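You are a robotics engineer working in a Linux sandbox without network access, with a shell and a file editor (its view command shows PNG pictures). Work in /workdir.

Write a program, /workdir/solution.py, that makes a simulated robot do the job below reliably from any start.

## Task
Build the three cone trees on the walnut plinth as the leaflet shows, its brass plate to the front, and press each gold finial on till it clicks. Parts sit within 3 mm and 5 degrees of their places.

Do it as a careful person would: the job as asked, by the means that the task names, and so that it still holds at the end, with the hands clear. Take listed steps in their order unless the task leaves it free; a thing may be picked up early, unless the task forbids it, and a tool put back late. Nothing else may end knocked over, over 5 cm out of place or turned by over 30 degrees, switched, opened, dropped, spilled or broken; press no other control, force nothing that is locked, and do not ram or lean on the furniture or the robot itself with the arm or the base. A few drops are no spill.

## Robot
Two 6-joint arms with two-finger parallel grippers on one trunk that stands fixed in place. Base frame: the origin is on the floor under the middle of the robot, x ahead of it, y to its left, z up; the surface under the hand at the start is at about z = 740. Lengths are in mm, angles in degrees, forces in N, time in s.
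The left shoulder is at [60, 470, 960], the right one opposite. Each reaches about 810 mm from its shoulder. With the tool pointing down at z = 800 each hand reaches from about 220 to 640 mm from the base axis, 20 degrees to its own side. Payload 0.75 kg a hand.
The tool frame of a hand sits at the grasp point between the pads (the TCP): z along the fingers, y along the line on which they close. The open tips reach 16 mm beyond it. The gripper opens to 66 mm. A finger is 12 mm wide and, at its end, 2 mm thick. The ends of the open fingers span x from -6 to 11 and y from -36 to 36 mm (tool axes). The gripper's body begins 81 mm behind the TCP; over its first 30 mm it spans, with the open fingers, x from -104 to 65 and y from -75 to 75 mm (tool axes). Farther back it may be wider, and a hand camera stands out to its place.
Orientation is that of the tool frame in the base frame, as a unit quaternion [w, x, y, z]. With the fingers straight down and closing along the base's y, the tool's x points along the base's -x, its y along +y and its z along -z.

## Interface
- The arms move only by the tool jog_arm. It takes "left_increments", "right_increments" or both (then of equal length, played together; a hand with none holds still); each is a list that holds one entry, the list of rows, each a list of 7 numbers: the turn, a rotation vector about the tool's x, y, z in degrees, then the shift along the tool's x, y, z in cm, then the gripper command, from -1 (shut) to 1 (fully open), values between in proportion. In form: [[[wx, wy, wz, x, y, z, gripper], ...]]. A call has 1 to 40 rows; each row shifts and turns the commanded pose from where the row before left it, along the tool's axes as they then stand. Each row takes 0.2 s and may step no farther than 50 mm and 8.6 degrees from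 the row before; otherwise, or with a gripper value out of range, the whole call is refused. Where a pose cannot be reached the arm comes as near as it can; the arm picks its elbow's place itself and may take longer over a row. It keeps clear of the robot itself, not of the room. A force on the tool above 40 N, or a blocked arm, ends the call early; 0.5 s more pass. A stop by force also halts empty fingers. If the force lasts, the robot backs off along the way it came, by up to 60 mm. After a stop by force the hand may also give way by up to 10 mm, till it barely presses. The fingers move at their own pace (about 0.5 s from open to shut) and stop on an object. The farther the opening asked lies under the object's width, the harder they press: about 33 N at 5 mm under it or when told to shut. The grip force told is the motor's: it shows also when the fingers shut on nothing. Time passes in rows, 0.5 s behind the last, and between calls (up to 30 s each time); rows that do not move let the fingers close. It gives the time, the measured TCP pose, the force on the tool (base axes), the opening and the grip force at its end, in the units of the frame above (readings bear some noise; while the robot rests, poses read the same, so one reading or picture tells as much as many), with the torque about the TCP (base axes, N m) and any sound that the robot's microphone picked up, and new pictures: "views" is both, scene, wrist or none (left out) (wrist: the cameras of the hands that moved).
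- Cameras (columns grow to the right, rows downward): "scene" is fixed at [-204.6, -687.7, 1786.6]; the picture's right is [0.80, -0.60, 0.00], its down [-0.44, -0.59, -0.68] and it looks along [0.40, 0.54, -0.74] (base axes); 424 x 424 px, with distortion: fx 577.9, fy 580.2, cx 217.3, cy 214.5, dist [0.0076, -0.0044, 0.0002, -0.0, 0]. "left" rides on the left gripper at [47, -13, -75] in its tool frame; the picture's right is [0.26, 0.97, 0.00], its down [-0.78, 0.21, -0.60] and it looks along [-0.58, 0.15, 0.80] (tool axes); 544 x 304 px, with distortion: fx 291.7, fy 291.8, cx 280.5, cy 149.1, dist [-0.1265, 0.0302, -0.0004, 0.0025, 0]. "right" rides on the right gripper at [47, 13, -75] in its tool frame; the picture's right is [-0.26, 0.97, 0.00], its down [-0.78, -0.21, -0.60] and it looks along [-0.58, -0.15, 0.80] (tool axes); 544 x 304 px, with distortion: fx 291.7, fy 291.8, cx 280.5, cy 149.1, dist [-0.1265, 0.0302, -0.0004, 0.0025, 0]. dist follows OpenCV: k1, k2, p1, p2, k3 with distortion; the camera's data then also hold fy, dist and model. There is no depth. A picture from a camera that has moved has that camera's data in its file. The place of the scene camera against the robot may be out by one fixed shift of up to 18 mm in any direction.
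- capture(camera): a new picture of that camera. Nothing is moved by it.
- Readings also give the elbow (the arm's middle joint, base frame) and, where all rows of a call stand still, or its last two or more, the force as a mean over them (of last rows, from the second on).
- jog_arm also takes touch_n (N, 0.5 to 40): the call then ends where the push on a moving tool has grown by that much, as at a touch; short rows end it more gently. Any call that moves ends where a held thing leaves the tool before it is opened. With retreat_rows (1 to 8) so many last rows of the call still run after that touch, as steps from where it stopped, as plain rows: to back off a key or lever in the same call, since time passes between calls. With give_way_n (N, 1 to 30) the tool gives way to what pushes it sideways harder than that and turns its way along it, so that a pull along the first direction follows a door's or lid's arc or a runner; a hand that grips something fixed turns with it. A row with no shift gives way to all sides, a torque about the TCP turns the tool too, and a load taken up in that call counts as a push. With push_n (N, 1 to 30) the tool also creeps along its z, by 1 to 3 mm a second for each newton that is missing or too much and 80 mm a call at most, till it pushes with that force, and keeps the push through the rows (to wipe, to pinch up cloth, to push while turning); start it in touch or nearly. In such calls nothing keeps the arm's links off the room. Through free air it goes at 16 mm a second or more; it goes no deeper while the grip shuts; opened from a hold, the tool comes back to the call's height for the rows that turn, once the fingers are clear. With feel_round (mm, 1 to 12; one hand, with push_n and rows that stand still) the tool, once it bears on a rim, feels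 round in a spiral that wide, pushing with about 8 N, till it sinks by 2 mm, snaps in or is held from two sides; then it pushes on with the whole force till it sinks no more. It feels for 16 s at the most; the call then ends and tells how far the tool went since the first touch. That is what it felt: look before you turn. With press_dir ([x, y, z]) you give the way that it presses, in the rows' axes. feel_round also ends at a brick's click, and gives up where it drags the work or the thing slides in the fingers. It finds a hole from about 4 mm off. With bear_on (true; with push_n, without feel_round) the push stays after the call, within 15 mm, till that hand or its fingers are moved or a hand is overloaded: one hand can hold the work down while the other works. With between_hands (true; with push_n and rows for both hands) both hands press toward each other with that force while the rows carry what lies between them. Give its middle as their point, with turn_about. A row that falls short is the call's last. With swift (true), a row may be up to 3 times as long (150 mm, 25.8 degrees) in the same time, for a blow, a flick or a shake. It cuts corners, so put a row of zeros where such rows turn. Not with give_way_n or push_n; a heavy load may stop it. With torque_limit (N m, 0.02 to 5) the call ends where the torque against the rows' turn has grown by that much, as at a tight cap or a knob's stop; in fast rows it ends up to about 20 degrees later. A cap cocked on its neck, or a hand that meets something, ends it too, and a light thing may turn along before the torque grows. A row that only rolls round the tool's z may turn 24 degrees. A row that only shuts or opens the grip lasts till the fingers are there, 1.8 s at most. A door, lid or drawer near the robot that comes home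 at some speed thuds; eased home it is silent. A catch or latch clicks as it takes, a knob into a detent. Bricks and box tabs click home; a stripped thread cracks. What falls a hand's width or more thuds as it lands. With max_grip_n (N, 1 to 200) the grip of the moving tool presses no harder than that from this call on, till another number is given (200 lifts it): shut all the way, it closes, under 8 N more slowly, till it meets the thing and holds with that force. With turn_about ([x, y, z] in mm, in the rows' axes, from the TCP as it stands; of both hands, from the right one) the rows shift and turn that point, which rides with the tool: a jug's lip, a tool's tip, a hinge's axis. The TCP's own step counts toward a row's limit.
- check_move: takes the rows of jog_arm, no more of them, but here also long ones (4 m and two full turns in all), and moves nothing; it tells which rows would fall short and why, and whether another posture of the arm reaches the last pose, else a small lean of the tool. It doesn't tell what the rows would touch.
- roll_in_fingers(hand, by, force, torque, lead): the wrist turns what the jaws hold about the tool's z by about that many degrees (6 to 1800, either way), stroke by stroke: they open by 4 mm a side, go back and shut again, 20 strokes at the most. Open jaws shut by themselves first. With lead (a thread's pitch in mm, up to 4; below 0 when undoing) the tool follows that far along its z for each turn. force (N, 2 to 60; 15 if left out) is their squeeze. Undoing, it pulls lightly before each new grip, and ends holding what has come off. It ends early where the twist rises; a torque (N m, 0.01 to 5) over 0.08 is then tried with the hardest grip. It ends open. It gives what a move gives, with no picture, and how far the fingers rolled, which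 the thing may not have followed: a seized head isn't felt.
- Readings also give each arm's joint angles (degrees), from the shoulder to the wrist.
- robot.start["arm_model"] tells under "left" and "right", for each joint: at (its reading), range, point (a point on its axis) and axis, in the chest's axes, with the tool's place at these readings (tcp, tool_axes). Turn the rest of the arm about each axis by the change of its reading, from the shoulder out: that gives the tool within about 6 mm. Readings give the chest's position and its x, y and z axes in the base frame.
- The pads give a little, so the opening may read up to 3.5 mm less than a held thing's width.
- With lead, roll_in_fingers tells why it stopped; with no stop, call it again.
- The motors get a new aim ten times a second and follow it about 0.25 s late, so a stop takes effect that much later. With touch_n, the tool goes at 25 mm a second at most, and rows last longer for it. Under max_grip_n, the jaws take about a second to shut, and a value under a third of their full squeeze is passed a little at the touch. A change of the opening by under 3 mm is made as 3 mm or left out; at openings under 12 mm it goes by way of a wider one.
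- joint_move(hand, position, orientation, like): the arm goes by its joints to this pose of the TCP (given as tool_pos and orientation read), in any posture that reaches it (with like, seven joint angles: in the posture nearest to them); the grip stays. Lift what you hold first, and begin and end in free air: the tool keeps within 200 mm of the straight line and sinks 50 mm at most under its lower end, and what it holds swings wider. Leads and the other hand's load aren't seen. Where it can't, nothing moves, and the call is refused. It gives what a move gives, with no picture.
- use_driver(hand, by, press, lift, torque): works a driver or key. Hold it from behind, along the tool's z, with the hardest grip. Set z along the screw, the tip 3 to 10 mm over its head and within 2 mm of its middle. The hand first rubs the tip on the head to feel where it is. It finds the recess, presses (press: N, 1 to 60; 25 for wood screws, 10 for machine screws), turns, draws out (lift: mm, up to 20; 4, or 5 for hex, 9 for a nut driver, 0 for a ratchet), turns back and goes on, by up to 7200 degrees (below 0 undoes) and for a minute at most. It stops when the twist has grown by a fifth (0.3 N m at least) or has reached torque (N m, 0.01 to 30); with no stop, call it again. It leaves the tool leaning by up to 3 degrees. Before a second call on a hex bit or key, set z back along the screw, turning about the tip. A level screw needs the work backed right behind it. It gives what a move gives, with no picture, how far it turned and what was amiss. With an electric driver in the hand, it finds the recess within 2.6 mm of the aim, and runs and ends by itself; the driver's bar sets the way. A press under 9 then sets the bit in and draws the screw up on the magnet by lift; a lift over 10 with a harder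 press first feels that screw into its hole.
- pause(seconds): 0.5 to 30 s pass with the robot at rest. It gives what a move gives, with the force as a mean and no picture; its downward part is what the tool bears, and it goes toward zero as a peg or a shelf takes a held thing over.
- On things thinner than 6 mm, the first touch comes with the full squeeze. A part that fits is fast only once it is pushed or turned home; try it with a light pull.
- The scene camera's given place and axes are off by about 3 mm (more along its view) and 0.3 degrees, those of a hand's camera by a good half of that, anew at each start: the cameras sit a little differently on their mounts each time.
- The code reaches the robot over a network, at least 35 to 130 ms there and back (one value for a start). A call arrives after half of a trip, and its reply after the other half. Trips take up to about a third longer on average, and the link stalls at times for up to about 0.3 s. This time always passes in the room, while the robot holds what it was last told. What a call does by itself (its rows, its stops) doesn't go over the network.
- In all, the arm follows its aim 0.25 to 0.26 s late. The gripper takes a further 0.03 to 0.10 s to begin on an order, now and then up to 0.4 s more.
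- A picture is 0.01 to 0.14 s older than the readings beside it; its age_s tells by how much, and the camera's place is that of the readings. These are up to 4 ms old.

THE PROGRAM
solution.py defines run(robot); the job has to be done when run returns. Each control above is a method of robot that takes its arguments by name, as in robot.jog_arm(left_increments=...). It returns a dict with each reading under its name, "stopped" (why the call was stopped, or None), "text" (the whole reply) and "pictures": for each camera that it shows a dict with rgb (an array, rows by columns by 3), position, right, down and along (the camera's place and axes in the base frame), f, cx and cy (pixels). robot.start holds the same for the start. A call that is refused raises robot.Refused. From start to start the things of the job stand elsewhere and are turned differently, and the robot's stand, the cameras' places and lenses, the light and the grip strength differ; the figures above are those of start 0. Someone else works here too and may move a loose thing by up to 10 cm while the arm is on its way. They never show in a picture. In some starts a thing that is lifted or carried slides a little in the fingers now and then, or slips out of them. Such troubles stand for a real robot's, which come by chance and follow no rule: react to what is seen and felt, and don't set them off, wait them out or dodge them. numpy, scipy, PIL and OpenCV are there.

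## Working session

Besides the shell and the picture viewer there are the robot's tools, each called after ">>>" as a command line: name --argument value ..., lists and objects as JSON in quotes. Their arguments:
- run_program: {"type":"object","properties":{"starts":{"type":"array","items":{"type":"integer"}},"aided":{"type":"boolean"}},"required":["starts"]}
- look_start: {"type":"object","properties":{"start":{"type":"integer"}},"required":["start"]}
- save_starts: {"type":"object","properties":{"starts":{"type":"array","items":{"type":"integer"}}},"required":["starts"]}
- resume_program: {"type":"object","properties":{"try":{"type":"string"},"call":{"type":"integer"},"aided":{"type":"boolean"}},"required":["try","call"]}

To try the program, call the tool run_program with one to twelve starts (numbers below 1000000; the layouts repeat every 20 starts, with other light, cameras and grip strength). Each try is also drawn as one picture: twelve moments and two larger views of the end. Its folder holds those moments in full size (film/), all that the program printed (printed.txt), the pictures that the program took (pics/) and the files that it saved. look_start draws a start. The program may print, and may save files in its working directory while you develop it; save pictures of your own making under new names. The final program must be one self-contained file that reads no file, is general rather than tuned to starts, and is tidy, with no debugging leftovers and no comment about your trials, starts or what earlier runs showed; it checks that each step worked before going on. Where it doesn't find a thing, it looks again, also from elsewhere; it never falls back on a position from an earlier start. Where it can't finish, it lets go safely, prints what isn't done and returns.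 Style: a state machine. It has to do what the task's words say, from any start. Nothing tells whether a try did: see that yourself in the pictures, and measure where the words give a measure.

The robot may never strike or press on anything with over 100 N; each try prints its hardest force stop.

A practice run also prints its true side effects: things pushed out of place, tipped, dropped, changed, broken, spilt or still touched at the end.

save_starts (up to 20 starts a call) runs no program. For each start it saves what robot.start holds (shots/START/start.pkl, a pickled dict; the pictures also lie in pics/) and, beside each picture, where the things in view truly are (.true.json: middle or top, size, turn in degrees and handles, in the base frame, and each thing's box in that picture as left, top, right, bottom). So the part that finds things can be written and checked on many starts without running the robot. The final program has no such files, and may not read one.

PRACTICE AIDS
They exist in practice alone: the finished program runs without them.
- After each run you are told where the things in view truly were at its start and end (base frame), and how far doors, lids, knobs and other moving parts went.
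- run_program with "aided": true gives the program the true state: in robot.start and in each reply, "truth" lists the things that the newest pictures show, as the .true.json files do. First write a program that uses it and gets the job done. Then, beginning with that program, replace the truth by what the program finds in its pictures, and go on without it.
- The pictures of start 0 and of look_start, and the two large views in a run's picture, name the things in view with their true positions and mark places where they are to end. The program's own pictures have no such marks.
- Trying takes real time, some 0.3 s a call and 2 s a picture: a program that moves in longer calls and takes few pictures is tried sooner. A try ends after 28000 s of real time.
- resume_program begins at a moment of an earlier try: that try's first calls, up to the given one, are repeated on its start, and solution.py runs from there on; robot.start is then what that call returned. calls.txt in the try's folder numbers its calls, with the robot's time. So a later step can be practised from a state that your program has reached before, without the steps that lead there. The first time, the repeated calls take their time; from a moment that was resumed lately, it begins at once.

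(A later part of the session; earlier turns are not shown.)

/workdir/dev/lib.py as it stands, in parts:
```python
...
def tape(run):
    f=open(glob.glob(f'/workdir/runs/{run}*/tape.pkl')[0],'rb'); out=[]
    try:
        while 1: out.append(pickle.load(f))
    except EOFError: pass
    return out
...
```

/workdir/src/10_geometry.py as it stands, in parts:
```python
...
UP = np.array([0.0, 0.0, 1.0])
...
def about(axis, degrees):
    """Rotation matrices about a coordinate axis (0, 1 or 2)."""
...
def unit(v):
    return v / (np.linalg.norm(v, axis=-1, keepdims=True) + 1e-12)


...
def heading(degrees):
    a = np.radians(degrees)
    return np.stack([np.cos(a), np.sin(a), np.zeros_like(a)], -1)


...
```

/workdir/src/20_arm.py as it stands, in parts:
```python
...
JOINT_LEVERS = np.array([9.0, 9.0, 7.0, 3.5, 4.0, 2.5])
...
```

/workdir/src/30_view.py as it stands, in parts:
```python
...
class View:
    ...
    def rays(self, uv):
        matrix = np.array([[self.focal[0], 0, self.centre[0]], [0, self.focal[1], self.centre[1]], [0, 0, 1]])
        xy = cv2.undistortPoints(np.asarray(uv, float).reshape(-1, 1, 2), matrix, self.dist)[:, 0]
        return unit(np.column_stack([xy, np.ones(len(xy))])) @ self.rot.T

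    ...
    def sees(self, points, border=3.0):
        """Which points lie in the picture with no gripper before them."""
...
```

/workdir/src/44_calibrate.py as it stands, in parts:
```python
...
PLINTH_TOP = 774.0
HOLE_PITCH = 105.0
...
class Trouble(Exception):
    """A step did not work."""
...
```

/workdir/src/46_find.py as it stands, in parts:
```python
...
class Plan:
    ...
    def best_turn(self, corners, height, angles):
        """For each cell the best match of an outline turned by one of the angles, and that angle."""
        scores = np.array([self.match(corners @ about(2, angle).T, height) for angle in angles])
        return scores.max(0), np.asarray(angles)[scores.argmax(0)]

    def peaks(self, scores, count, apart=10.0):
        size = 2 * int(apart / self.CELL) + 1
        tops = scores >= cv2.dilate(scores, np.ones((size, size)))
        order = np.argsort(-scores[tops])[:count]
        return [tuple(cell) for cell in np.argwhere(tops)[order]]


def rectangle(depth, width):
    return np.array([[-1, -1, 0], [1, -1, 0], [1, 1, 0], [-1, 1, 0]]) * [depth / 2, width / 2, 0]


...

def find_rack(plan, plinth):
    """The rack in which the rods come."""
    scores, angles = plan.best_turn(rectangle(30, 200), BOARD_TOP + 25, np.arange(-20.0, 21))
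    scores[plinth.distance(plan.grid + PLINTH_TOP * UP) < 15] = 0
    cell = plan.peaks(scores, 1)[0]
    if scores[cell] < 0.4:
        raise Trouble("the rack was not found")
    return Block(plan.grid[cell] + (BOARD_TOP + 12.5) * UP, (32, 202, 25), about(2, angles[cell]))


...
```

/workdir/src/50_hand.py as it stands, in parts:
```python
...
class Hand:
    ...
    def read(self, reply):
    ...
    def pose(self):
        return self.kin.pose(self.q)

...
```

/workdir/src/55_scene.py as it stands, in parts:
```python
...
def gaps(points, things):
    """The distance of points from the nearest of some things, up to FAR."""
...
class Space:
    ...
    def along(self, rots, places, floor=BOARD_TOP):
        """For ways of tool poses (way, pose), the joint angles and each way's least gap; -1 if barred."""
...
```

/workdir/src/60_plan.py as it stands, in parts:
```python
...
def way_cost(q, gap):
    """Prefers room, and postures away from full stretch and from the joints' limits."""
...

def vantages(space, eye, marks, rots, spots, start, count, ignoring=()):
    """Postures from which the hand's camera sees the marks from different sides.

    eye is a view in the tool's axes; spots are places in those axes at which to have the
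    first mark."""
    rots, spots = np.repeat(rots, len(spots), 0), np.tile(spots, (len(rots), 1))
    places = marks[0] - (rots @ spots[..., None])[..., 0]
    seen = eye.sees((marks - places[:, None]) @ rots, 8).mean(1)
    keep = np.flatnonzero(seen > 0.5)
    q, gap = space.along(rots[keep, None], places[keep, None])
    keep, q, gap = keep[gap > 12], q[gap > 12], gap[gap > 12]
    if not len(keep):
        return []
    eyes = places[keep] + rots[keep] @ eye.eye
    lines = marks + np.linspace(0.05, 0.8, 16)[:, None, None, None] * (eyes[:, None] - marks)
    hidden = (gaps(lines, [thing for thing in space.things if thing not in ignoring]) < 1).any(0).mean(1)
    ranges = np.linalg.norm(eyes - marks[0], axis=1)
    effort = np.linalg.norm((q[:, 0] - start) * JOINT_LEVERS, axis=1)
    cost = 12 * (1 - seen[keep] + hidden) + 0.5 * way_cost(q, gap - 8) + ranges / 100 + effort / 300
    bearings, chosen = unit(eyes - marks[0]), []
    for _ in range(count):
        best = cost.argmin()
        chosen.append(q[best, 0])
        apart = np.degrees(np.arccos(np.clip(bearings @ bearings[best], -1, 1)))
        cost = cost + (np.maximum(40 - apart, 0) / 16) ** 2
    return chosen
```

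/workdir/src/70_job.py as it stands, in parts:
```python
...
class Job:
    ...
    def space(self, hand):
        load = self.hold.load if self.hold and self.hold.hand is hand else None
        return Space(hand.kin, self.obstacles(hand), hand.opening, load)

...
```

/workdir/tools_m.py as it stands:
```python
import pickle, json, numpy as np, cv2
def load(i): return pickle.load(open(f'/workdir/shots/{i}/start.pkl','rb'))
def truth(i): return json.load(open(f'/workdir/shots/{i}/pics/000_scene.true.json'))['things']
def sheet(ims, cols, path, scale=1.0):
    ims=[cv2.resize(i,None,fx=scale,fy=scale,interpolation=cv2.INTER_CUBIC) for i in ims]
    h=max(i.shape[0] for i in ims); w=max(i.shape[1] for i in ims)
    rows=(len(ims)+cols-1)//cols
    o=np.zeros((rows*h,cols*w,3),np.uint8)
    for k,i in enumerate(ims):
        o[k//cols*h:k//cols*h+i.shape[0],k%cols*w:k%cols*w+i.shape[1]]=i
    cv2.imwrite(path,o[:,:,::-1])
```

```bash
cd /workdir && cat src/65_hold.py src/70_job.py dev/wrap.py dev/lib.py
```

```text
# ----------------------------------------------------------------------------- a part in the hand

IN_HAND = (0.8, 0.7, 0.8, 0.4, 0.8, 0.4)
SLID = (4.0, 0.7, 4.0, 1.0, 6.0, 1.0)
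# Offsets to try at a mouth: along the camera's line of sight, which it judges worst, and across it.
PECKS = [(0, 0), (1.5, 0), (-1.5, 0), (0, 0), (0.7, 1.3), (0.7, -1.3), (-0.7, 1.3), (-0.7, -1.3), (3, 0), (-3, 0),
         (4.5, 0), (-4.5, 0)]


class Hold:
    """A part in a hand's fingers; its moves are those of the part's foot."""

    def __init__(self, hand, part):
        self.hand, self.kind = hand, part.kind
        self.rot, pos = hand.pose()
        pose = part.pose.within(self.rot, pos)
        axis = unit(pose.axis * [1, 0, 1])
        self.gripped = Pose(pose.at(self.kind.grip) * [1, 0, 1] - self.kind.grip * axis, axis)
        self.load = Part(self.kind, self.gripped)

    def look(self):
        """A picture, in which the part's place in the fingers is measured anew."""
        view = self.hand.look()
        shape, views, pivot = self.kind.shape, [view.from_tool()], self.kind.grip
        pose, support = fit_pose(shape, self.gripped, views, IN_HAND, pivot)
        slid, better = fit_pose(shape, self.gripped, views, SLID, pivot)
        if better > support + 0.04:
            pose = self.gripped = slid
        self.load.pose, self.support = pose, max(support, better)
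        return view.past(Solid(self.load.surface()))

    def pose(self):
        return self.load.pose.moved(*self.hand.pose())

    def tool_place(self, foot):
        return foot - self.rot @ self.load.pose.foot

    def move(self, foot, **options):
        self.hand.slide(self.rot, self.tool_place(foot), **options)

    def sink(self, start, end, step, patience):
        """Works the foot down a line to its end; False once it makes no headway so many times."""
        aim = lowest = self.pose().foot[2]
        stalls = 0
        while lowest > end[2] and stalls < patience:
            aim = max(aim - step, lowest - max(step, 6), end[2] - 3.5)
            foot = end + (start - end) * np.clip((aim - end[2]) / (start[2] - end[2]), 0, 1)
            self.move(foot * [1, 1, 0] + aim * UP, step=5.0, free=False)
            height = self.pose().foot[2]
            reached, wanted = (self.hand.joints(self.rot, self.tool_place(foot * [1, 1, 0] + z * UP)) for z in (height, aim))
            self.hand.make_up(0.45, (wanted - reached) * np.clip(1 - (lowest - height) / step, 0, 1))
            stalls = stalls + (height > aim + 3) if height > lowest - 0.8 else 0
            lowest = min(lowest, height)
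        return lowest <= end[2]

    def enter(self, mouth):
        """Pecks about a mouth till the foot passes it; gives the place at which it did."""
        for along, across in PECKS:
            spot = mouth + along * np.cross(self.rot[:, 1], UP) + across * self.rot[:, 1] * [1, 1, 0]
            for above in (8, 5, 2.5):
                self.move(spot + above * UP)
            if self.sink(spot, spot - 4 * UP, 2.5, 3):
                return spot - 4 * UP
            self.move(spot + 3 * UP, free=False)
        raise Trouble(f"the {self.kind.name} did not go on")

    def set_down(self, start, seat):
        """Lowers the part till it is on its seat or bears on something; gives its height over the seat."""
        near = seat + (start - seat) * min(0.9, 8 / (start[2] - seat[2]))
        if self.sink(start, near, 8, 4):
            self.sink(near, seat - (2 if self.kind.role == "collar" else -0.5) * UP, 2.5, 3)
        return self.pose().foot[2] - seat[2]

    def press(self, seat):
        """Pushes straight down, harder and harder, till it clicks."""
        self.hand.heard.clear()
        trim = np.zeros(6)
        for force in np.arange(3, 31, 1.5):
            foot = seat * [1, 1, 0] + self.pose().foot[2] * UP
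            self.hand.push(self.rot, self.tool_place(foot), force, trim)
            if any("snap" in sound or "click" in sound for sound in self.hand.heard):
                return True
            foot = seat * [1, 1, 0] + self.pose().foot[2] * UP
            trim += 0.6 * (self.hand.joints(self.rot, self.tool_place(foot)) - self.hand.q)
        return False


# ----------------------------------------------------------------------------- the job

# Poses of the right hand (azimuth, lean, x, y, z); the left hand's are their mirror images.
PARK = (0, 0, 280, -480, 1070)
SURVEY = [(10, -10, 240, -470, 1040), (0, -20, 330, -310, 1070), (-70, -10, 480, -160, 1020),
          (20, -10, 220, -130, 1040), (60, 0, 280, -140, 1070), (60, -10, 310, -210, 1070),
          (90, -10, 300, -160, 1040), (120, -40, 350, -140, 1040), (120, 0, 460, -160, 1040),
          (90, 0, 470, -500, 1070), (110, -20, 300, -500, 1020)]
RELAY_COST = 7.0
MOST_TROUBLES = 12


def posture(kin, azimuth, lean, x, y, z):
    return kin.joints(attitude(kin.side * azimuth, lean), np.array([x, kin.side * y, z], float))


@dataclasses.dataclass
class Move:
    """A part's way: which hand picks it up with what rotation, and to which tree or spot it goes."""

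    hand: Hand
    part: Part
    rot: np.ndarray
    tree: int = None
    spot: np.ndarray = None


class Job:
    """The state machine: each state is a method that returns the next."""

    def __init__(self, robot):
        self.hands = [Hand(robot, "left"), Hand(robot, "right")]
        self.scene = self.move = self.hold = None
        self.troubles = 0

    def run(self):
        state = self.calibrate
        while state is not None:
            try:
                state = state()
            except Trouble as trouble:
                print("trouble:", trouble)
                self.troubles += 1
                state = self.recover if self.troubles < MOST_TROUBLES else None

    # ------------------------------------------------------------------------- getting about

    def obstacles(self, hand, parked=False):
        other = self.hands[hand is self.hands[0]]
        q = posture(other.kin, *PARK) if parked else other.q
        return (self.scene.things() if self.scene else []) + ROBOT_BODY + arm_blocks(other.kin, q)

    def space(self, hand):
        load = self.hold.load if self.hold and self.hold.hand is hand else None
        return Space(hand.kin, self.obstacles(hand), hand.opening, load)

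    def go(self, hand, q):
        if np.abs(q - hand.q).max() < 2:
            return
        for margin in (20, 10, 4):
            corners = self.space(hand).route(hand.q, q, margin)
            if corners is not None:
                return hand.travel(corners)
        raise Trouble(f"no free way for the {hand.name} hand")

    def park(self, hand):
        self.go(hand, posture(hand.kin, *PARK))

    def tour(self, look):
        """What look gives at each hand's survey poses."""
        sights = []
        for hand in self.hands:
            self.park(hand)
        for hand in self.hands:
            for pose in SURVEY:
                self.go(hand, posture(hand.kin, *pose))
                sights.append((hand, look(hand)))
            self.park(hand)
        return sights

    # ------------------------------------------------------------------------- states

    def calibrate(self):
        pictures = self.tour(Hand.picture)
        for hand in self.hands:
            hand.fix_mount()
        views = [HandView(picture, hand.kin, hand.opening) for hand, picture in pictures]
        holes = Calibration(views).solve()
        self.scene = Scene(holes, Plan(views, *TABLE_AREA))
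        return self.choose

    def survey(self):
        self.scene.take_stock(Plan([view for _, view in self.tour(Hand.look)], *TABLE_AREA))
        return self.choose

    def choose(self):
        scene = self.scene
        step = min(len(tree) for tree in scene.trees)
        if step == len(LEAFLET):
            return self.finish
        kinds = {tree: kind for tree, kind in enumerate(LEAFLET[step]) if len(scene.trees[tree]) == step}
        parts = [part for part in scene.loose if part.kind.role == LEAFLET[step][0].role]
        pairs = [(part, tree) for part in parts for tree, kind in kinds.items() if part.kind.name == kind.name]
        if len(parts) < len(kinds):
            raise Trouble(f"a {LEAFLET[step][0].role} was not found")
        ways = list(itertools.product(self.hands, LEANS))
        picks = {part: [best_pick(hand.kin, self.obstacles(hand, True), part, lean) for hand, lean in ways]
                 for part in parts}
        pick_costs = {part: np.array([cost for cost, _ in picks[part]]) for part in parts}
        seat_costs = {tree: np.array([
            best_seating(hand.kin, self.obstacles(hand, True), planned_load(kind, lean), *scene.way_onto(tree))[0]
            + abs(lean - LEANS[0]) / 12 for hand, lean in ways]) for tree, kind in kinds.items()}
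        direct = {(part, tree): (pick_costs[part] + seat_costs[tree]).min() for part, tree in pairs}
        relayed = {(part, tree): pick_costs[part].min() + seat_costs[tree].min() + RELAY_COST for part, tree in pairs}
        costs = {pair: min(direct[pair], relayed[pair], 100) for pair in pairs}
        order = min(itertools.permutations(parts), key=lambda o: sum(costs.get(pair, 1000) for pair in zip(o, kinds)))
        part, tree = min(zip(order, kinds), key=costs.get)
        if costs[part, tree] == 100:
            raise Trouble(f"the {part.kind.name} cannot be reached")
        part.kind = kinds[tree]
        if direct[part, tree] <= relayed[part, tree]:
            way = (pick_costs[part] + seat_costs[tree]).argmin()
            self.move = Move(ways[way][0], part, picks[part][way][1], tree=tree)
        else:
            first, second = pick_costs[part].argmin(), seat_costs[tree].argmin()
            spot = self.relay_spot(part, ways[first], ways[second])
            self.move = Move(ways[first][0], part, picks[part][first][1], spot=spot)
        return self.approach

    def relay_spot(self, part, giving, taking):
        """A free spot on the board where one hand and lean can leave a part for another."""
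        (giver, giver_lean), (taker, taker_lean) = giving, taking
        board, kind = self.scene.board, part.kind
        spots = np.array([board.middle + board.rot @ [x, y, 4] for x in range(-140, 141, 40) for y in range(-280, 281, 40)])
        rims = spots[:, None] + kind.shape.radius * RING + 10 * UP
        spots = spots[(gaps(rims, self.obstacles(giver, True)).min(1) > 22)]

        def cost(spot):
            left = Part(kind, Pose(spot))
            leaving = best_seating(giver.kin, self.obstacles(giver, True), planned_load(kind, giver_lean), spot, spot)[0]
            return leaving + best_pick(taker.kin, self.obstacles(taker, True), left, taker_lean)[0]

        costs = [cost(spot) for spot in spots]
        if min(costs, default=np.inf) == np.inf:
            raise Trouble(f"no spot to hand the {kind.name} over")
        return spots[np.argmin(costs)]

    def approach(self):
        hand, part, rot = self.move.hand, self.move.part, self.move.rot
        self.park(self.hands[hand is self.hands[0]])
        self.go(hand, hand.joints(rot, grip_pose(part, rot) - STAND_OFF * rot[:, 2]))
        hand.set_opening(part.kind.opening)
        spread = (2, 2, 0.5, 0.5, 0.5, 0) if part.pose.axis[2] > 0.5 else (2, 2, 0.5, 1, 1, 4)
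        pose, support = fit_pose(part.kind.shape, part.pose, [hand.look()], spread, part.kind.grip)
        if support < LEAST_SUPPORT[part.kind.role]:
            raise Trouble(f"the {part.kind.name} is no longer where it was")
        part.pose = pose
        return self.grasp

    def grasp(self):
        hand, part, rot = self.move.hand, self.move.part, self.move.rot
        place = grip_pose(part, rot)
        for back in (20, 8, 0):
            hand.slide(rot, place - back * rot[:, 2])
        hand.settle(rot, place, 2.0, 3)
        hand.set_opening(0, rest=5, max_grip_n=part.kind.force)
        if not -4.5 < hand.opening - part.kind.width < 2.5:
            raise Trouble(f"the fingers missed the {part.kind.name}")
        self.scene.loose.remove(part)
        self.hold = Hold(hand, part)
        hand.slide(self.hold.rot, hand.pose()[1] + LIFT * UP, step=6.0)
        return self.sight if self.move.spot is None else self.leave

    def over(self, seat, entry):
        """Brings the held part upright over the entry."""
        hold, hand = self.hold, self.hold.hand
        cost, hold.rot = best_seating(hand.kin, self.obstacles(hand), hold.load, seat, entry)
        if cost == np.inf:
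            raise Trouble(f"no room to put the {hold.kind.name} in its place")
        self.go(hand, hand.joints(hold.rot, hold.tool_place(entry + HOVER * UP)))

    def sight(self):
        hold, hand, tree = self.hold, self.hold.hand, self.move.tree
        shape, pose = self.scene.mark(tree)
        marks = pose.at(shape.height) + np.vstack([[0, 0, 0], 7 * RING[::8], [[0, 0, -8], [0, 0, -16]][:2 * (shape is not HOLE)] or np.zeros((0, 3))])
        eye = hold.look().from_tool()
        _, rot = best_seating(hand.kin, self.obstacles(hand), hold.load, *self.scene.way_onto(tree))
        last = hand.kin.joints(rot, self.scene.way_onto(tree)[1] + HOVER * UP - rot @ hold.load.pose.foot)
        rots = about(2, np.arange(-50, 51, 12.5)) @ rot
        spots = (eye.eye + np.array([110, 140, 180])[:, None, None]
                 * eye.rays(np.array([(u, v) for u in np.linspace(0.15, 0.85, 6) for v in (0.2, 0.45, 0.7)]) * eye.size))
        views = []
        for q in vantages(self.space(hand), eye, marks, rots, spots.reshape(-1, 3), np.nan_to_num(last), 2,
                          self.scene.trees[tree] + [self.scene.plinth])[::-1]:
            self.go(hand, q)
            views.append(hold.look())
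        self.scene.see_mark(tree, views)
        return self.mate

    def mate(self):
        hold, tree = self.hold, self.move.tree
        seat, entry = self.scene.way_onto(tree)
        self.over(seat, entry)
        hold.look()
        role = hold.kind.role
        if role in ("cone", "collar"):
            start = entry + 5 * UP
            hold.move(start)
        else:
            start = hold.enter(entry)
        if role in ("spool", "disc"):
            start = hold.enter(entry - 12.3 * UP)
        if role == "finial":
            if not hold.press(start):
                raise Trouble("the finial did not click")
        elif hold.set_down(start, seat) > (12 if role == 'rod' else 4):
            raise Trouble(f"the {hold.kind.name} did not go all the way down")
        return self.release

    def leave(self):
        hold, spot = self.hold, self.move.spot
        hold.look()
        self.over(spot, spot)
        hold.look()
        hold.set_down(spot + HOVER * UP, spot)
        return self.release

    def release(self):
        hold, hand = self.hold, self.hold.hand
        part = Part(hold.kind, Pose(hold.pose().foot))
        hand.relax()
        hand.set_opening(hold.kind.opening, rest=3)
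        self.hold = None
        (self.scene.loose if self.move.tree is None else self.scene.trees[self.move.tree]).append(part)
        rot, pos = hand.pose()
        hand.slide(rot, pos - STAND_OFF * rot[:, 2], rest=1)
        part.pose, support = fit_pose(part.kind.shape, part.pose, [hand.look()], (1.5, 1.5, 2, 2, 2, 0), part.kind.grip)
        return self.choose

    def recover(self):
        if self.hold:
            return None
        if self.move:
            hand = self.move.hand
            hand.set_opening(self.move.part.kind.opening)
        return self.survey

    def finish(self):
        for hand in self.hands:
            self.park(hand)


def run(robot):
    Job(robot).run()


# ===== development wrapper (not part of the final program)
import pickle, time, traceback, sys
np.set_printoptions(precision=1, suppress=True, linewidth=170)
LOGF = None
def log(*a): print(*a, file=LOGF, flush=True)
class Recorder:
    def __init__(s, robot):
        s.robot, s.start, s.Refused, s.n, s.t = robot, robot.start, robot.Refused, 0, 0
        s.f = open('tape.pkl', 'wb'); pickle.dump(dict(robot.start), s.f); s.truth = []
    def __getattr__(s, name):
        def call(**k):
            r = getattr(s.robot, name)(**k); s.n += 1; s.t = r.get('t', s.t)
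            pickle.dump((name, k, dict(r)), s.f); s.f.flush()
            if name == 'capture': s.truth = r.get('truth') or []
            odd = [l for l in r['text'].split('\n') if l.startswith('heard') or 'reach' in l]
            if r.get('stopped') or odd: log('      !!', s.n, r.get('stopped'), odd)
            return r
        return call
DEV = {}
def wrap(owner, name, after=None, before=None):
    fn = getattr(owner, name) if not isinstance(owner, dict) else owner[name]
    def w(*a, **k):
        if before: before(*a, **k)
        r = fn(*a, **k)
        if after: after(r, *a, **k)
        return r
    w.__name__ = name
    if isinstance(owner, dict): owner[name] = w
    else: setattr(owner, name, w)
def tilt(p): return angle_between(p.axis, UP)
def near_truth(name, P):
    T = [t for t in DEV['rec'].truth if name.split()[-1] in t['name']]
    if not T: return ''
    t = min(T, key=lambda t: np.linalg.norm(np.array(t['centre']) - P)); return f"T{t['centre']} {t['tilt']}"
def instrument():
    rec = lambda: DEV['rec']
    for n in [n for n in ('calibrate survey choose approach grasp sight mate leave release recover finish inspect check regrip').split() if hasattr(Job, n)]:
        wrap(Job, n, before=lambda j, n=n: log(f'[{rec().n} t{rec().t:.0f} c{time.process_time():.0f}] {n}'))
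    def chosen(r, j):
        m = j.move
        if r.__name__ == 'approach': log('   ==', m.hand.name, m.part.kind.name, m.part.pose.foot, 'tilt %.0f' % tilt(m.part.pose), '->', m.tree, m.spot, 'lean %.0f' % angle_between(-m.rot[:, 2], m.part.pose.axis), 'q', m.hand.kin.joints(m.rot, grip_pose(m.part, m.rot)))
    wrap(Job, 'choose', after=chosen)
    def stock(r, s, plan): log('   stock', len(s.loose), [(p.kind.name.split()[0][:5], *p.pose.foot.round().astype(int).tolist(), round(tilt(p.pose))) for p in s.loose], 'holes', s.holes.ravel())
    wrap(Scene, 'take_stock', after=stock)
    def fitted(r, shape, guess, views, spread, pivot=0.0):
        who = sys._getframe(2).f_code.co_name
        if who in ('resting_pose', 'find_rods', '<listcomp>', 'look'): return
        log('   fit', who, 'd', r[0].at(pivot) - guess.at(pivot), 'foot', r[0].foot, 'tilt %.1f sup %.2f' % (tilt(r[0]), r[1]), near_truth(DEV['job'].move.part.kind.name, r[0].foot) if DEV['job'].move else '')
    wrap(globals(), 'fit_pose', after=fitted)
    def looked(r, h):
        p = h.load.pose; log('   held', rec().n, p.at(h.kind.grip), 'lean %.1f side %.1f sup %.2f' % (np.degrees(np.arctan2(-p.axis[0], -p.axis[2])), np.degrees(p.axis[1]), h.support), 'open', h.hand.opening, 'mid', h.pose().at(h.kind.shape.height / 2), near_truth(h.kind.name, h.pose().foot))
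    wrap(Hold, 'look', after=looked)
    def held(r, h, hand, part): log('   grip', h.gripped.at(h.kind.grip), 'lean %.1f' % np.degrees(np.arctan2(-h.gripped.axis[0], -h.gripped.axis[2])), 'open', hand.opening, 'y off %.1f' % part.pose.within(*hand.pose()).at(h.kind.grip)[1])
    wrap(Hold, '__init__', after=held)
    def moved(r, h, foot, **k): DEV.setdefault('mv', []).append((foot[2], h.pose().foot - foot))
    wrap(Hold, 'move', after=moved)
    def flush(tag):
        def f(r, h, *a, **k): log('     ', tag, rec().n, r if r is not None else '', ' '.join('%.0f:(%.1f %.1f %.1f)' % (z, *e) for z, e in DEV.pop('mv', [])))
        return f
    wrap(Hold, 'sink', after=flush('sink'))
    def pushed(r, hand, rot, pos, force, trim): log('      push', force, 'z %.1f' % hand.pose()[1][2], hand.pose()[1] - pos, np.array(hand.reply[hand.name + '_force']), hand.opening)
    wrap(Hand, 'push', after=pushed)
    def travelled(r, hand, corners, *a, **k):
        if DEV['job'].scene: log('      go', hand.name, len(corners), hand.q, 'miss', hand.pose()[1] - hand.kin.pose(corners[-1])[1])
    wrap(Hand, 'travel', after=travelled)
    wrap(Trouble, '__init__', before=lambda s, *a: log('   TROUBLE', rec().n, *a))
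    wrap(Job, '__init__', before=lambda j, r: DEV.update(job=j))
real_run = run
def run(robot):
    global LOGF
    LOGF = open('log.txt', 'w'); DEV['rec'] = Recorder(robot); instrument()
    try: real_run(DEV['rec'])
    except Exception:
        log(traceback.format_exc()); print(traceback.format_exc()[-600:])
    s = DEV['job'].scene
    print('built', [len(t) for t in s.trees] if s else None, 'calls', DEV['rec'].n, 'cpu %.0f' % time.process_time())
import pickle,glob,sys,time
sys.path.insert(0,'/workdir'); sys.path.insert(0,'/workdir/dev')
for f in sorted(glob.glob('/workdir/src/*.py')): exec(compile(open(f).read(),f,'exec'))
from tools_m import sheet
np.set_printoptions(precision=2,suppress=True,linewidth=170)
STARTS=(21,23,27,28,29,33,35,38)
def survey(st): return pickle.load(open(f'/workdir/runs/017_start{st}/out.pkl','rb'))
def truths(L):
    T=[]
    for h,r in L:
        for t in r['truth']:
            if not any(t['name']==u['name'] and np.linalg.norm(np.subtract(t['centre'],u['centre']))<5 for u in T): T.append(t)
    return T
def crop(V,P,half,pts,out=460,gain=True,cols=None):
    c=V.project(np.array(P,float)); s=V.focal[0]/((np.array(P)-V.eye)@V.rot)[2]; w=half*s; z=out/(2*w)
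    M=np.array([[z,0,out/2-z*c[0]],[0,z,out/2-z*c[1]]]); im=cv2.warpAffine(V.rgb,M,(out,out),flags=cv2.INTER_CUBIC)
    if gain: im=np.clip((im/max(np.percentile(im,97),1))**.8*235,0,255).astype('u1')
    for k,p in enumerate(V.project(pts) if len(pts) else []):
        u=M@[*p,1]
        if abs(u).max()<5000: cv2.circle(im,(int(u[0]*8),int(u[1]*8)),8,(0,255,255) if cols is None else cols[k],-1,cv2.LINE_AA,3)
    return im
def nominal_mounts():
    from tools_m import load
    out={}
    for h in ('left','right'):
        Rs=[];ps=[]
        for i in range(20):
            s=load(i); w,x,y,z=s[h+'_orientation']; R=Rotation.from_quat([x,y,z,w]).as_matrix(); V=View(s['pictures'][h]); Rs.append(R.T@V.rot); ps.append(R.T@(V.eye-s[h+'_tool_pos']))
        out[h]=(Rotation.from_matrix(Rs).mean().as_matrix(),np.mean(ps,0))
    return out
import os
if not os.path.exists('/workdir/tmp/mounts.pkl'): pickle.dump(nominal_mounts(),open('/workdir/tmp/mounts.pkl','wb'))
MOUNTS=pickle.load(open('/workdir/tmp/mounts.pkl','rb'))
def survey_views(st,cal=None):
    L=survey(st); K={h:Kinematics(1 if h=='right' else -1) for h in MOUNTS}
    for h in K:
        K[h].mount=MOUNTS[h]
        if cal is not None: K[h].cal=cal[h]
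    return [HandView(r['pictures'][h],K[h],66) for h,r in L],K,truths(L)
def tape(run):
    f=open(glob.glob(f'/workdir/runs/{run}*/tape.pkl')[0],'rb'); out=[]
    try:
        while 1: out.append(pickle.load(f))
    except EOFError: pass
    return out
def told(r,h):
    w,x,y,z=r[h+'_orientation']; return Rotation.from_quat([x,y,z,w]).as_matrix(),np.array(r[h+'_tool_pos'],float)
def cmd_track(T,h):
    k=Kinematics(1 if h=='right' else -1); R,p=told(T[0],h); out=[]
    for n,(name,a,r) in enumerate(T[1:],1):
        if name=='jog_arm' and h+'_increments' in a:
            for row in a[h+'_increments'][0]:
                p=p+R@np.array(row[3:6])*10; R=R@turn(row[:3])
            out.append((n,k.read_joints(R,p),k.read_joints(*told(r,h)),len(a[h+'_increments'][0]),r))
    return out
def jac(k,q):
    R,p=k.read_pose(q); Rs,ps=k.read_pose(q+1e-3*np.eye(6))
    return np.vstack([(ps-p).T/1000,np.radians(turn_of(Rs@R.T)).T])/np.radians(1e-3)
def torques(r,h):
    k=Kinematics(1 if h=='right' else -1); q=k.read_joints(*told(r,h))
    return -jac(k,q).T@np.r_[r[h+'_force'],r[h+'_torque']]
```

```bash
cd /workdir && ls runs | tail -8; cat runs/021*/log.txt | cut -c1-260 | tail -90; ls runs/021*/ ; ls tmp | head -50
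```

```text
017_start29
017_start33
017_start35
017_start38
018_start23
019_start23
020_start0
021_start23
   held 97 [2.9 0.2 4.8] lean 41.4 side -0.1 sup 0.95 open 8.6 mid [457.6  95.3 874.8] T[453.0, 95.0, 875.0] 0
      sink 103 True 782:(1.6 -0.7 -0.1) 779:(1.3 3.1 4.1) 777:(2.0 1.2 0.8) 775:(1.4 -1.0 -1.0) 773:(0.3 -0.1 -0.8) 770:(0.4 -0.2 -0.2)
      sink 105 True 762:(0.6 -0.3 -1.2) 757:(0.2 -0.1 -0.9)
      sink 107 True 753:(0.2 -0.3 0.4) 751:(0.3 -0.4 0.4)
[107 t169 c18] release
   fit release d [-0.4  0.4  0.1] foot [458.5  96.1 751.4] tilt 0.4 sup 0.65 T[453.0, 95.0, 838.0] 0
[111 t173 c18] choose
   == right short rod [596.2  -9.6 746. ] tilt 0 -> 0 None lean 45 q [ 35.7  62.   49.6  34.2  32.  -51.6]
[111 t173 c18] approach
      go left 1 [ -2.9 -27.2 114.9   0.6  93.3  -4.5] miss [-3.5  0.3 -1.3]
      go right 3 [ 33.6  47.4  69.7  42.6  28.9 -61.7] miss [-1.6 -0.8 -1.8]
   fit approach d [-3.1  0.5  0.4] foot [592.9  -8.9 746.5] tilt 0.1 sup 0.53 T[588.0, -9.0, 822.0] 0
[115 t180 c19] grasp
   grip [1.6 0.  6.1] lean 44.8 open 8.6 y off -0.4
[123 t190 c19] sight
   held 124 [1.5 0.5 6.2] lean 44.8 side 0.3 sup 0.87 open 8.6 mid [591.2  -8.3 867.6] T[587.0, -9.0, 868.0] 1
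      go right 3 [ 59.5  23.7 118.4 -81.1  36.3 117.8] miss [ 1.9 -1.3  6. ]
   held 126 [1.5 0.5 6.1] lean 44.5 side 0.2 sup 0.81 open 8.6 mid [ 386.5 -137.7  861.9] T[381.0, -139.0, 862.0] 2
      go right 2 [ 65.9  43.2  82.  -48.1  71.3 115.6] miss [-2.2 -2.  -5. ]
   held 128 [1.6 0.4 6.1] lean 44.7 side 0.2 sup 0.87 open 8.6 mid [385.  -87.9 850.7] T[380.0, -89.0, 851.0] 1
   fit see_mark d [-1.   1.   0.7] foot [ 459.3 -113.8  774.7] tilt 0.0 sup 0.91 T[380.0, -89.0, 851.0] 1
[128 t198 c19] mate
      go right 2 [ 57.2  43.6  77.5 -49.3  68.8 107. ] miss [-1.8 -0.8 -1.3]
   held 130 [1.5 0.4 6.1] lean 44.7 side 0.1 sup 0.96 open 8.6 mid [ 457.7 -114.6  866. ] T[453.0, -115.0, 867.0] 1
      sink 138 False 783:(0.4 1.0 -0.3) 780:(0.4 0.9 -1.6) 777:(0.5 0.7 0.5) 775:(0.2 0.1 -2.1) 773:(0.8 0.8 0.7) 770:(1.7 1.6 3.2) 768:(2.0 1.7 5.7) 767:(2.1 1.8 6.3)
      sink 146 False 778:(-1.2 -0.7 -4.6) 783:(-0.5 -2.0 -4.7) 780:(0.5 -1.1 0.0) 777:(0.3 -0.9 -1.9) 773:(0.5 -0.4 0.6) 770:(0.9 -0.2 3.1) 768:(1.1 0.1 5.5) 767:(1.3 0.2 6.1)
      sink 153 True 778:(-1.9 0.3 -4.4) 783:(-1.6 -1.2 -4.0) 780:(-2.0 -0.2 -1.8) 777:(-0.3 -0.5 -1.7) 773:(0.4 0.0 -1.6) 770:(0.5 0.3 0.8) 768:(0.2 0.3 -0.4)
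      sink 154 True 760:(-0.8 0.3 -1.2)
      sink 156 True 756:(-1.1 0.2 -1.0) 753:(-0.9 0.5 -1.5)
[156 t222 c19] release
   fit release d [ 0.6 -0.3  3.2] foot [ 456.  -111.5  755.3] tilt 4.8 sup 0.64 T[454.0, -115.0, 828.0] 0
[160 t226 c19] choose
   == left spool [603.5 172.5 746.4] tilt 0 -> 2 None lean 35 q [ 34.8  49.3  73.2 -36.2  34.1  60. ]
[160 t226 c20] approach
      go right 2 [ -3.8 -27.3 114.4   1.6  93.8  -7.2] miss [-2.3 -0.2 -0.1]
      go left 1 [ 37.4  39.5  82.6 -36.6  36.9  61.8] miss [-1.   2.  -9.8]
   fit approach d [-0.4  2.1 -0.2] foot [603.2 174.5 746.2] tilt 0.2 sup 0.79 T[596.0, 173.0, 763.0] 0
[164 t238 c20] grasp
   grip [-0.7  0.   6.1] lean 34.4 open 32.4 y off -1.7
[172 t248 c20] sight
   held 173 [-0.   0.5  4.7] lean 34.7 side 0.2 sup 0.67 open 32.4 mid [602.  177.4 807.2] T[595.0, 176.0, 807.0] 0
      go left 3 [ 51.5  15.  108.8 -35.1  30.3  54.6] miss [1.1 1.  3.3]
   held 175 [-0.1  0.6  4.9] lean 34.7 side 0.3 sup 0.61 open 32.4 mid [409.7 124.2 886.9] T[403.0, 123.0, 886.0] 1
      go left 2 [ 51.7  24.5  83.9 -15.   40.3  24.1] miss [-2.  -0.1 -3.1]
   held 177 [-0.2  0.6  5.1] lean 34.9 side 0.4 sup 0.65 open 32.4 mid [443.3  40.5 930.7] T[436.0, 40.0, 930.0] 0
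   fit see_mark d [2.5 0.5 1.3] foot [460.   96.1 864.2] tilt 0.2 sup 0.57 T[436.0, 40.0, 930.0] 0
[177 t253 c21] mate
      go left 2 [ 51.   21.2  84.1 -28.2  51.8  52.8] miss [ 0.7  0.6 -2. ]
   held 179 [-0.2  0.6  5.1] lean 35.0 side 0.4 sup 0.64 open 32.4 mid [460.4  96.7 956.1] T[454.0, 96.0, 956.0] 0
      sink 185 True 932:(1.2 2.0 1.5) 929:(0.3 1.8 0.5) 927:(0.0 1.3 -0.3) 924:(-0.7 0.3 -0.3) 921:(0.4 -0.2 0.3) 919:(0.2 0.5 -0.4)
      sink 191 True 920:(0.0 -0.1 -1.3) 917:(0.2 0.3 0.7) 914:(-0.1 -0.4 -0.4) 912:(-0.3 0.4 -0.4) 909:(-0.3 0.7 -1.0) 907:(-0.2 0.1 0.1)
      sink 207 True 899:(0.6 0.0 -1.7) 891:(0.2 1.1 -1.7) 883:(0.2 0.1 -1.6) 875:(0.5 0.5 -1.8) 867:(0.4 0.2 -1.4) 859:(-0.3 0.2 -1.7) 851:(-0.5 0.2 -2.1) 843:(-0.6 0.7 -2.5) 835:(-0.8 0.5 -3.7) 827:(-0.2 0.2 -2.4) 819:(-0.4 0.2 -1.9) 811:(-0.6 0.3 -1.8) 803:(
      sink 208 True 774:(1.3 -0.6 0.9)
[208 t281 c21] release
   fit release d [ 0.1 -0.1 -0.5] foot [460.   95.3 774.3] tilt 0.5 sup 0.66 T[453.0, 95.0, 791.0] 0
[212 t286 c21] choose
   == left spool [378.4 168.1 746.4] tilt 0 -> 1 None lean 35 q [ 58.9  34.6 103.6 -46.4  52.7 120.5]
[212 t286 c21] approach
      go left 1 [ 64.2  27.9 102.9 -41.4  61.  117.5] miss [-0.6  0.6 -0.7]
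   fit approach d [-1.   1.9 -0.1] foot [377.3 170.  746.3] tilt 0.2 sup 0.77 T[371.0, 168.0, 763.0] 0
[215 t290 c21] grasp
   grip [3.8 0.  7.3] lean 35.1 open 32.4 y off 0.4
[220 t297 c21] sight
   held 221 [2.9 0.5 7.1] lean 35.2 side 0.2 sup 0.69 open 32.4 mid [378.3 171.4 806.9] T[372.0, 170.0, 806.0] 1
      go left 1 [ 52.2  24.1  90.8 -10.1  32.1  15.3] miss [-1.4  1.3 -3.9]
   held 223 [2.9 0.5 7.1] lean 35.2 side 0.2 sup 0.65 open 32.4 mid [420.8  36.9 897.5] T[414.0, 37.0, 897.0] 1
      go left 2 [54.8 36.1 59.7  0.4 50.1 -1.7] miss [ 0.7  0.8 -1.3]
   held 225 [2.9 0.6 7.2] lean 35.2 side 0.2 sup 0.68 open 32.4 mid [428.7 -53.3 951.1] T[422.0, -53.0, 950.0] 0
   fit see_mark d [ 1.1 -1.1 -0. ] foot [460.2  -9.2 884.7] tilt 0.1 sup 0.47 T[422.0, -53.0, 950.0] 0
[225 t303 c22] mate
      go left 2 [ 54.5  34.   58.5 -16.2  57.   28.2] miss [ 0.9 -0.5 -2.3]
   held 227 [2.9 0.6 7.3] lean 35.4 side 0.3 sup 0.65 open 32.4 mid [461.   -9.6 976.1] T[454.0, -10.0, 976.0] 0
      sink 234 True 953:(-0.6 1.1 0.2) 950:(-0.1 0.2 0.3) 947:(0.1 0.1 1.8) 947:(-0.6 -0.2 2.0) 944:(-0.9 -0.5 1.6) 942:(1.5 1.0 0.2) 939:(-0.8 -0.3 0.7)
      sink 240 True 940:(-0.5 -0.7 -0.7) 937:(0.2 -0.2 1.5) 935:(0.2 -0.1 0.7) 933:(0.1 -0.0 -0.9) 931:(0.4 0.5 0.6) 928:(-0.2 -0.1 -2.7)
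      sink 258 True 917:(0.1 1.3 -2.0) 909:(0.0 1.2 -1.7) 901:(0.6 -0.4 -1.4) 893:(-0.8 0.1 -1.8) 885:(0.5 0.4 -2.4) 877:(0.7 -0.1 -3.3) 869:(0.9 -0.0 -3.0) 861:(-0.5 0.9 -4.3) 853:(-0.1 -0.1 -3.4) 845:(0.2 0.8 -3.2) 837:(-0.1 0.8 -4.0) 829:(0.4 1.5 -3.1) 821:
      sink 261 True 776:(1.0 0.1 1.1) 773:(1.5 -0.3 3.2) 773:(1.5 -0.8 3.4)
[261 t334 c22] release
   fit release d [-0.4  0.6 -1.5] foot [460.5  -9.  774.5] tilt 0.5 sup 0.67 T[453.0, -9.0, 791.0] 0
[265 t339 c22] choose
   == left spool [509.5 193.3 746.2] tilt 0 -> 0 None lean 45 q [  16.1   56.4   63.8   45.3   78.9 -122.6]
[265 t339 c22] approach
      go left 2 [  11.6   54.2   60.    43.7   86.9 -121.3] miss [-6.  -1.8 -4.9]
   fit approach d [-2.6 -0.9  0.4] foot [506.8 192.3 746.6] tilt 0.2 sup 0.79 T[502.0, 194.0, 763.0] 0
[268 t345 c22] grasp
   grip [2.  0.  7.2] lean 44.7 open 32.0 y off -0.4
[276 t354 c22] sight
   held 277 [2.3 0.6 6.4] lean 45.1 side 0.3 sup 0.57 open 32.0 mid [509.5 192.  808.4] T[504.0, 192.0, 808.0] 0
   fit see_mark d [0. 0. 0.] foot [ 462.2 -116.   846.5] tilt 4.8 sup 0.00 T[453.0, -9.0, 791.0] 0
   TROUBLE 277 the tree was not seen
[277 t354 c23] recover
calls.txt
film
film.png
log.txt
pics
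printed.txt
solution.py
tape.pkl
a.png
b.png
cal0.pkl
cals.pkl
mounts.pkl
obs0.pkl
obs13.pkl
obs6.pkl
scenes.pkl
t.py
t2.py
views.pkl
```

View /workdir/start0/pics/000_scene.png

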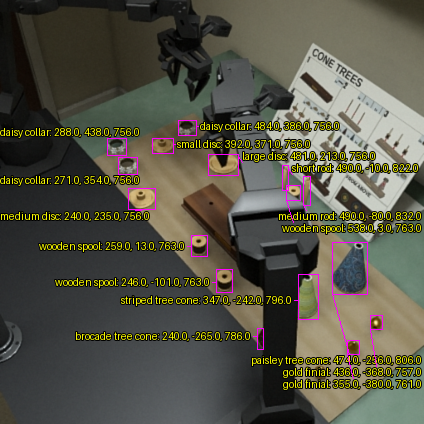

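```bash
cd /workdir && cat > dev/t20.py <<'E'
exec(open('/workdir/dev/lib.py').read())
T=tape(sys.argv[1]); last={}
for n,(name,a,r) in enumerate(T[1:],1):
    out=[]
    for t in r.get('truth') or []:
        c=np.array(t['centre']); L=last.setdefault(t['name'],[])
        d=[np.linalg.norm(c-x) for x in L]
        if d and min(d)<8:
            i=int(np.argmin(d))
            if d[i]>0.5 and c[2]<850: out.append((t['name'],(c-L[i]).tolist()))
            L[i]=c
        else: L.append(c)
    if out: print(n,name,out[:6])
E
python3 dev/t20.py 021 | cut -c1-250 | head -30; head -40 runs/021*/log.txt | cut -c1-220
```

```text
55 jog_arm [('long rod', [1.0, -1.0, 0.0])]
60 jog_arm [('medium rod', [-1.0, 1.0, 0.0]), ('wooden spool', [-2.0, 1.0, 0.0]), ('medium disc', [-2.0, 0.0, 0.0]), ('striped tree cone', [-1.0, 1.0, 0.0]), ('daisy collar', [-2.0, 1.0, 0.0]), ('wooden spool', [-2.0, 0.0, 0.0])]
74 jog_arm [('long rod', [0.0, 1.0, -5.0])]
75 jog_arm [('long rod', [-1.0, 0.0, 0.0])]
78 capture [('long rod', [0.0, -1.0, 0.0])]
89 jog_arm [('medium rod', [-1.0, 0.0, 1.0])]
104 jog_arm [('short rod', [-1.0, 0.0, 0.0])]
105 jog_arm [('medium rod', [0.0, 0.0, -5.0])]
106 jog_arm [('medium rod', [0.0, 0.0, -2.0])]
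107 jog_arm [('medium rod', [0.0, 0.0, -2.0])]
122 jog_arm [('short rod', [0.0, 0.0, 1.0])]
134 jog_arm [('short rod', [-1.0, -1.0, -5.0])]
151 jog_arm [('short rod', [0.0, 1.0, -4.0])]
153 jog_arm [('long rod', [0.0, 1.0, 0.0]), ('short rod', [0.0, 0.0, -4.0])]
154 jog_arm [('long rod', [0.0, -1.0, 0.0])]
155 jog_arm [('short rod', [0.0, -1.0, -4.0])]
156 jog_arm [('short rod', [0.0, 1.0, -3.0])]
158 jog_arm [('short rod', [1.0, -1.0, 0.0])]
171 jog_arm [('wooden spool', [-1.0, 2.0, 0.0])]
199 jog_arm [('medium rod', [-1.0, 1.0, 0.0])]
201 jog_arm [('medium rod', [1.0, -1.0, 0.0]), ('wooden spool', [1.0, 0.0, -7.0])]
202 jog_arm [('medium rod', [-1.0, 0.0, 0.0]), ('wooden spool', [0.0, 0.0, -7.0])]
203 jog_arm [('medium rod', [-1.0, 0.0, 0.0])]
204 jog_arm [('medium rod', [0.0, 1.0, 0.0])]
205 jog_arm [('medium rod', [0.0, -2.0, 0.0]), ('wooden spool', [1.0, 0.0, -7.0])]
206 jog_arm [('medium rod', [-1.0, 1.0, 0.0])]
207 jog_arm [('medium rod', [2.0, -1.0, 0.0]), ('wooden spool', [0.0, 0.0, -7.0])]
208 jog_arm [('medium rod', [1.0, 0.0, 0.0]), ('wooden spool', [1.0, -1.0, -2.0])]
210 jog_arm [('wooden spool', [0.0, 1.0, 0.0])]
219 jog_arm [('wooden spool', [1.0, 1.0, 0.0])]
[0 t0 c1] calibrate
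   stock 18 [('short', 596, -10, 746, 0), ('long', 595, 61, 746, 0), ('mediu', 596, -79, 746, 0), ('broca', 370, -281, 746, 0), ('paisl', 584, -284, 746, 0), ('strip', 461, -264, 746, 0), ('spool', 378, 168, 746, 0), ('s
[48 t79 c16] choose
   == left long rod [595.3  60.9 746.2] tilt 0 -> 1 None lean 35 q [36.8 54.5 56.9  3.8 34.9 -7. ]
[48 t79 c17] approach
      go right 1 [ -2.7 -26.7 113.5   0.4  94.5  -5.9] miss [-0.8 -0.3  2. ]
      go left 1 [36.2 42.3 70.8  2.8 33.7 -7. ] miss [ 3.2  6.2 -7.6]
   fit approach d [ 0.4  0.1 -0. ] foot [595.6  60.9 746.2] tilt 0.3 sup 0.79 T[590.0, 60.0, 842.0] 0
[52 t101 c17] grasp
   grip [1.3 0.  3.6] lean 34.7 open 8.4 y off 0.4
[60 t111 c17] sight
   held 61 [1.3 0.3 3.6] lean 34.6 side -0.0 sup 0.93 open 8.4 mid [595.2  61.6 881.2] T[589.0, -9.0, 822.0] 0
      go left 2 [ 47.3  32.   92.   37.   31.5 -62.1] miss [-0.6 -1.   2.8]
   held 63 [1.3 0.2 3.6] lean 34.7 side 0.0 sup 0.82 open 8.4 mid [393.   19.3 884.8] T[387.0, 18.0, 884.0] 1
      go left 1 [ 62.5  42.8  73.5 -21.   33.6  33.1] miss [ 0.2 -0.1 -2.7]
   held 65 [1.3 0.2 3.6] lean 34.8 side 0.0 sup 0.78 open 8.4 mid [382.9 -65.4 875.4] T[378.0, -67.0, 875.0] 1
   fit see_mark d [-1.3  1.2  1.6] foot [459.1  -8.7 775.6] tilt 0.0 sup 0.86 T[589.0, -9.0, 822.0] 0
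[65 t116 c17] mate
      go left 2 [ 54.5  41.7  73.6 -23.1  36.   38.8] miss [-1.4  1.2 -3.9]
   held 67 [1.3 0.3 3.6] lean 34.6 side 0.0 sup 0.88 open 8.4 mid [457.9  -7.6 884.7] T[453.0, -9.0, 884.0] 1
      sink 72 True 784:(0.4 -0.1 -0.8) 781:(-0.8 1.8 -3.3) 778:(-0.6 0.9 -3.2) 772:(0.4 0.3 0.2) 770:(0.2 0.6 -2.7)
      sink 73 True 759:(0.2 0.4 -1.4)
      sink 74 True 755:(0.4 0.3 -2.0)
[74 t125 c17] release
   fit release d [ 0.   0.1 -0. ] foot [459.7  -8.5 753.2] tilt 0.2 sup 0.65 T[453.0, -10.0, 848.0] 0
[78 t129 c17] choose
   == right medium rod [595.7 -79.2 746. ] tilt 0 -> 2 None lean 45 q [ 42.6  53.8  66.6 -50.6  31.1  67.4]
[78 t129 c18] approach
      go left 1 [ -5.1 -27.1 115.2   2.3  92.8  -7.1] miss [-2.8  2.6 -3. ]
      go right 1 [ 45.5  42.6  80.6 -54.3  32.2  72.9] miss [-1.3 -2.9 -8.9]
   fit approach d [-0.4  1.2  0. ] foot [595.4 -78.  746. ] tilt 0.1 sup 0.65 T[589.0, -79.0, 832.0] 0
[82 t141 c18] grasp
   grip [1.8 0.  5.8] lean 45.2 open 8.6 y off -0.1
[90 t151 c18] sight
   held 91 [2.9 0.2 4.8] lean 41.5 side -0.2 sup 0.89 open 8.6 mid [590.3 -77.8 878. ] T[589.0, -9.0, 822.0] 0
      go right 3 [ 55.6  50.8  65.9  33.   30.2 -52.2] miss [ 2.9 -1.6 -1.3]
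   held 93 [2.8 0.2 4.9] lean 41.7 side 0.1 sup 0.63 open 8.6 mid [386.9 106.8 855.2] T[382.0, 107.0, 856.0] 1
      go right 1 [ 65.   49.9  63.5 -15.8  27.9  17.7] miss [ 2.6 -0.4 -0.3]
   held 95 [2.9 0.2 4.8] lean 41.6 side -0.1 sup 0.96 open 8.6 mid [365.2 133.5 876.7] T[360.0, 133.0, 878.0] 0
   fit see_mark d [-2.   0.9  0.4] foot [458.3  96.  774.4] tilt 0.0 sup 0.94 T[453.0, -10.0, 848.0] 0
```

```bash
cd /workdir && python3 - <<'E'
import re
def sub(path, old, new):
    s=open(path).read(); assert s.count(old)==1,(path,old[:40],s.count(old)); open(path,'w').write(s.replace(old,new))
# vantages
s=open('src/60_plan.py').read()
i=s.index('def vantages')
s=s[:i]+'''def vantages(space, eye, marks, near, ignoring, rng):
    """Up to two postures, close to a given one, from which the camera sees the marks from different sides.

    eye is the camera's view in the tool's axes."""
    swing, dip, reach, u, v = rng.uniform((-65, -5, 100, 0.12, 0.15), (65, 30, 210, 0.88, 0.85), (1200, 5)).T
    rots = about(2, swing) @ space.kin.pose(near)[0] @ about(1, dip)
    spots = eye.eye + reach[:, None] * eye.rays(np.column_stack([u, v]) * eye.size)
    places = marks[0] - (rots @ spots[..., None])[..., 0]
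    seen = eye.sees((marks - places[:, None]) @ rots, 8).mean(1)
    keep = np.flatnonzero(seen > 0.5)
    q, gap = space.along(rots[keep, None], places[keep, None])
    keep, q, gap = keep[gap > 12], q[gap > 12], gap[gap > 12]
    if not len(keep):
        return []
    eyes = places[keep] + rots[keep] @ eye.eye
    lines = marks + np.linspace(0.05, 0.8, 16)[:, None, None, None] * (eyes[:, None] - marks)
    hidden = (gaps(lines, [thing for thing in space.things if thing not in ignoring]) < 1).any(0).mean(1)
    effort = np.linalg.norm((q[:, 0] - near) * JOINT_LEVERS, axis=1)
    cost = 12 * (1 - seen[keep] + hidden) + 0.5 * way_cost(q, gap - 8) + reach[keep] / 100 + effort / 300
    bearings = unit(eyes - marks[0])
    first = cost.argmin()
    apart = np.degrees(np.arccos(np.clip(bearings @ bearings[first], -1, 1)))
    second = (cost + (np.maximum(40 - apart, 0) / 16) ** 2).argmin()
    return [q[i, 0] for i in dict.fromkeys((second, first))]
'''
open('src/60_plan.py','w').write(s)

# plinth finder
sub('src/46_find.py','def find_rack(plan, plinth):','''def find_plinth(plan, last):
    """The plinth by the outline of its top, turned about as it was last seen."""
    was = np.degrees(np.arctan2(last.rot[1, 0], last.rot[0, 0]))
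    scores, angles = plan.best_turn(rectangle(90, 320), PLINTH_TOP, was + np.arange(-30, 30.1, 0.75))
    cell = plan.peaks(scores, 1)[0]
    if scores[cell] < 0.3:
        raise Trouble("the plinth was not found")
    return plan.grid[cell] + PLINTH_TOP * UP + np.outer([-1, 0, 1], HOLE_PITCH * heading(angles[cell] + 90))


def find_rack(plan, plinth):''')
E
cat > dev/t21.py <<'E'
exec(open('/workdir/dev/lib.py').read())
cals=pickle.load(open('/workdir/tmp/cals.pkl','rb')); print(type(cals), type(list(cals.values())[0]) if isinstance(cals,dict) else '')
E
python3 dev/t21.py; cat dev/t10.py | head -30
```

```text
<class 'dict'> <class 'dict'>
exec(open('/workdir/dev/lib.py').read())
CALS=pickle.load(open('/workdir/tmp/cals.pkl','rb')); OUT={}
for st in STARTS:
    V,K,T=survey_views(st,CALS[st]); t0=time.time(); M=Plan(V,*TABLE_AREA); S=Scene(CALS[st]['holes'],M)
    print(st,len(S.loose),'%.1fs'%(time.time()-t0),(S.board.middle-S.holes[1])[:2],'%.1f'%turn_of(S.board.rot)[2],[(p.kind.name,round(angle_between(p.pose.axis,UP)),round(np.degrees(np.arctan2(*p.pose.axis[1::-1])))) for p in S.loose if angle_between(p.pose.axis,UP)>1.5],[(t['name'],t['tilt'],t['yaw']) for t in T if t['tilt']])
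    OUT[st]=(S.holes,[(b.middle,2*b.half,b.rot) for b in [S.board]+S.fixtures],[(p.kind.name,p.pose.foot,p.pose.axis) for p in S.loose])
pickle.dump(OUT,open('/workdir/tmp/scenes.pkl','wb'))
```

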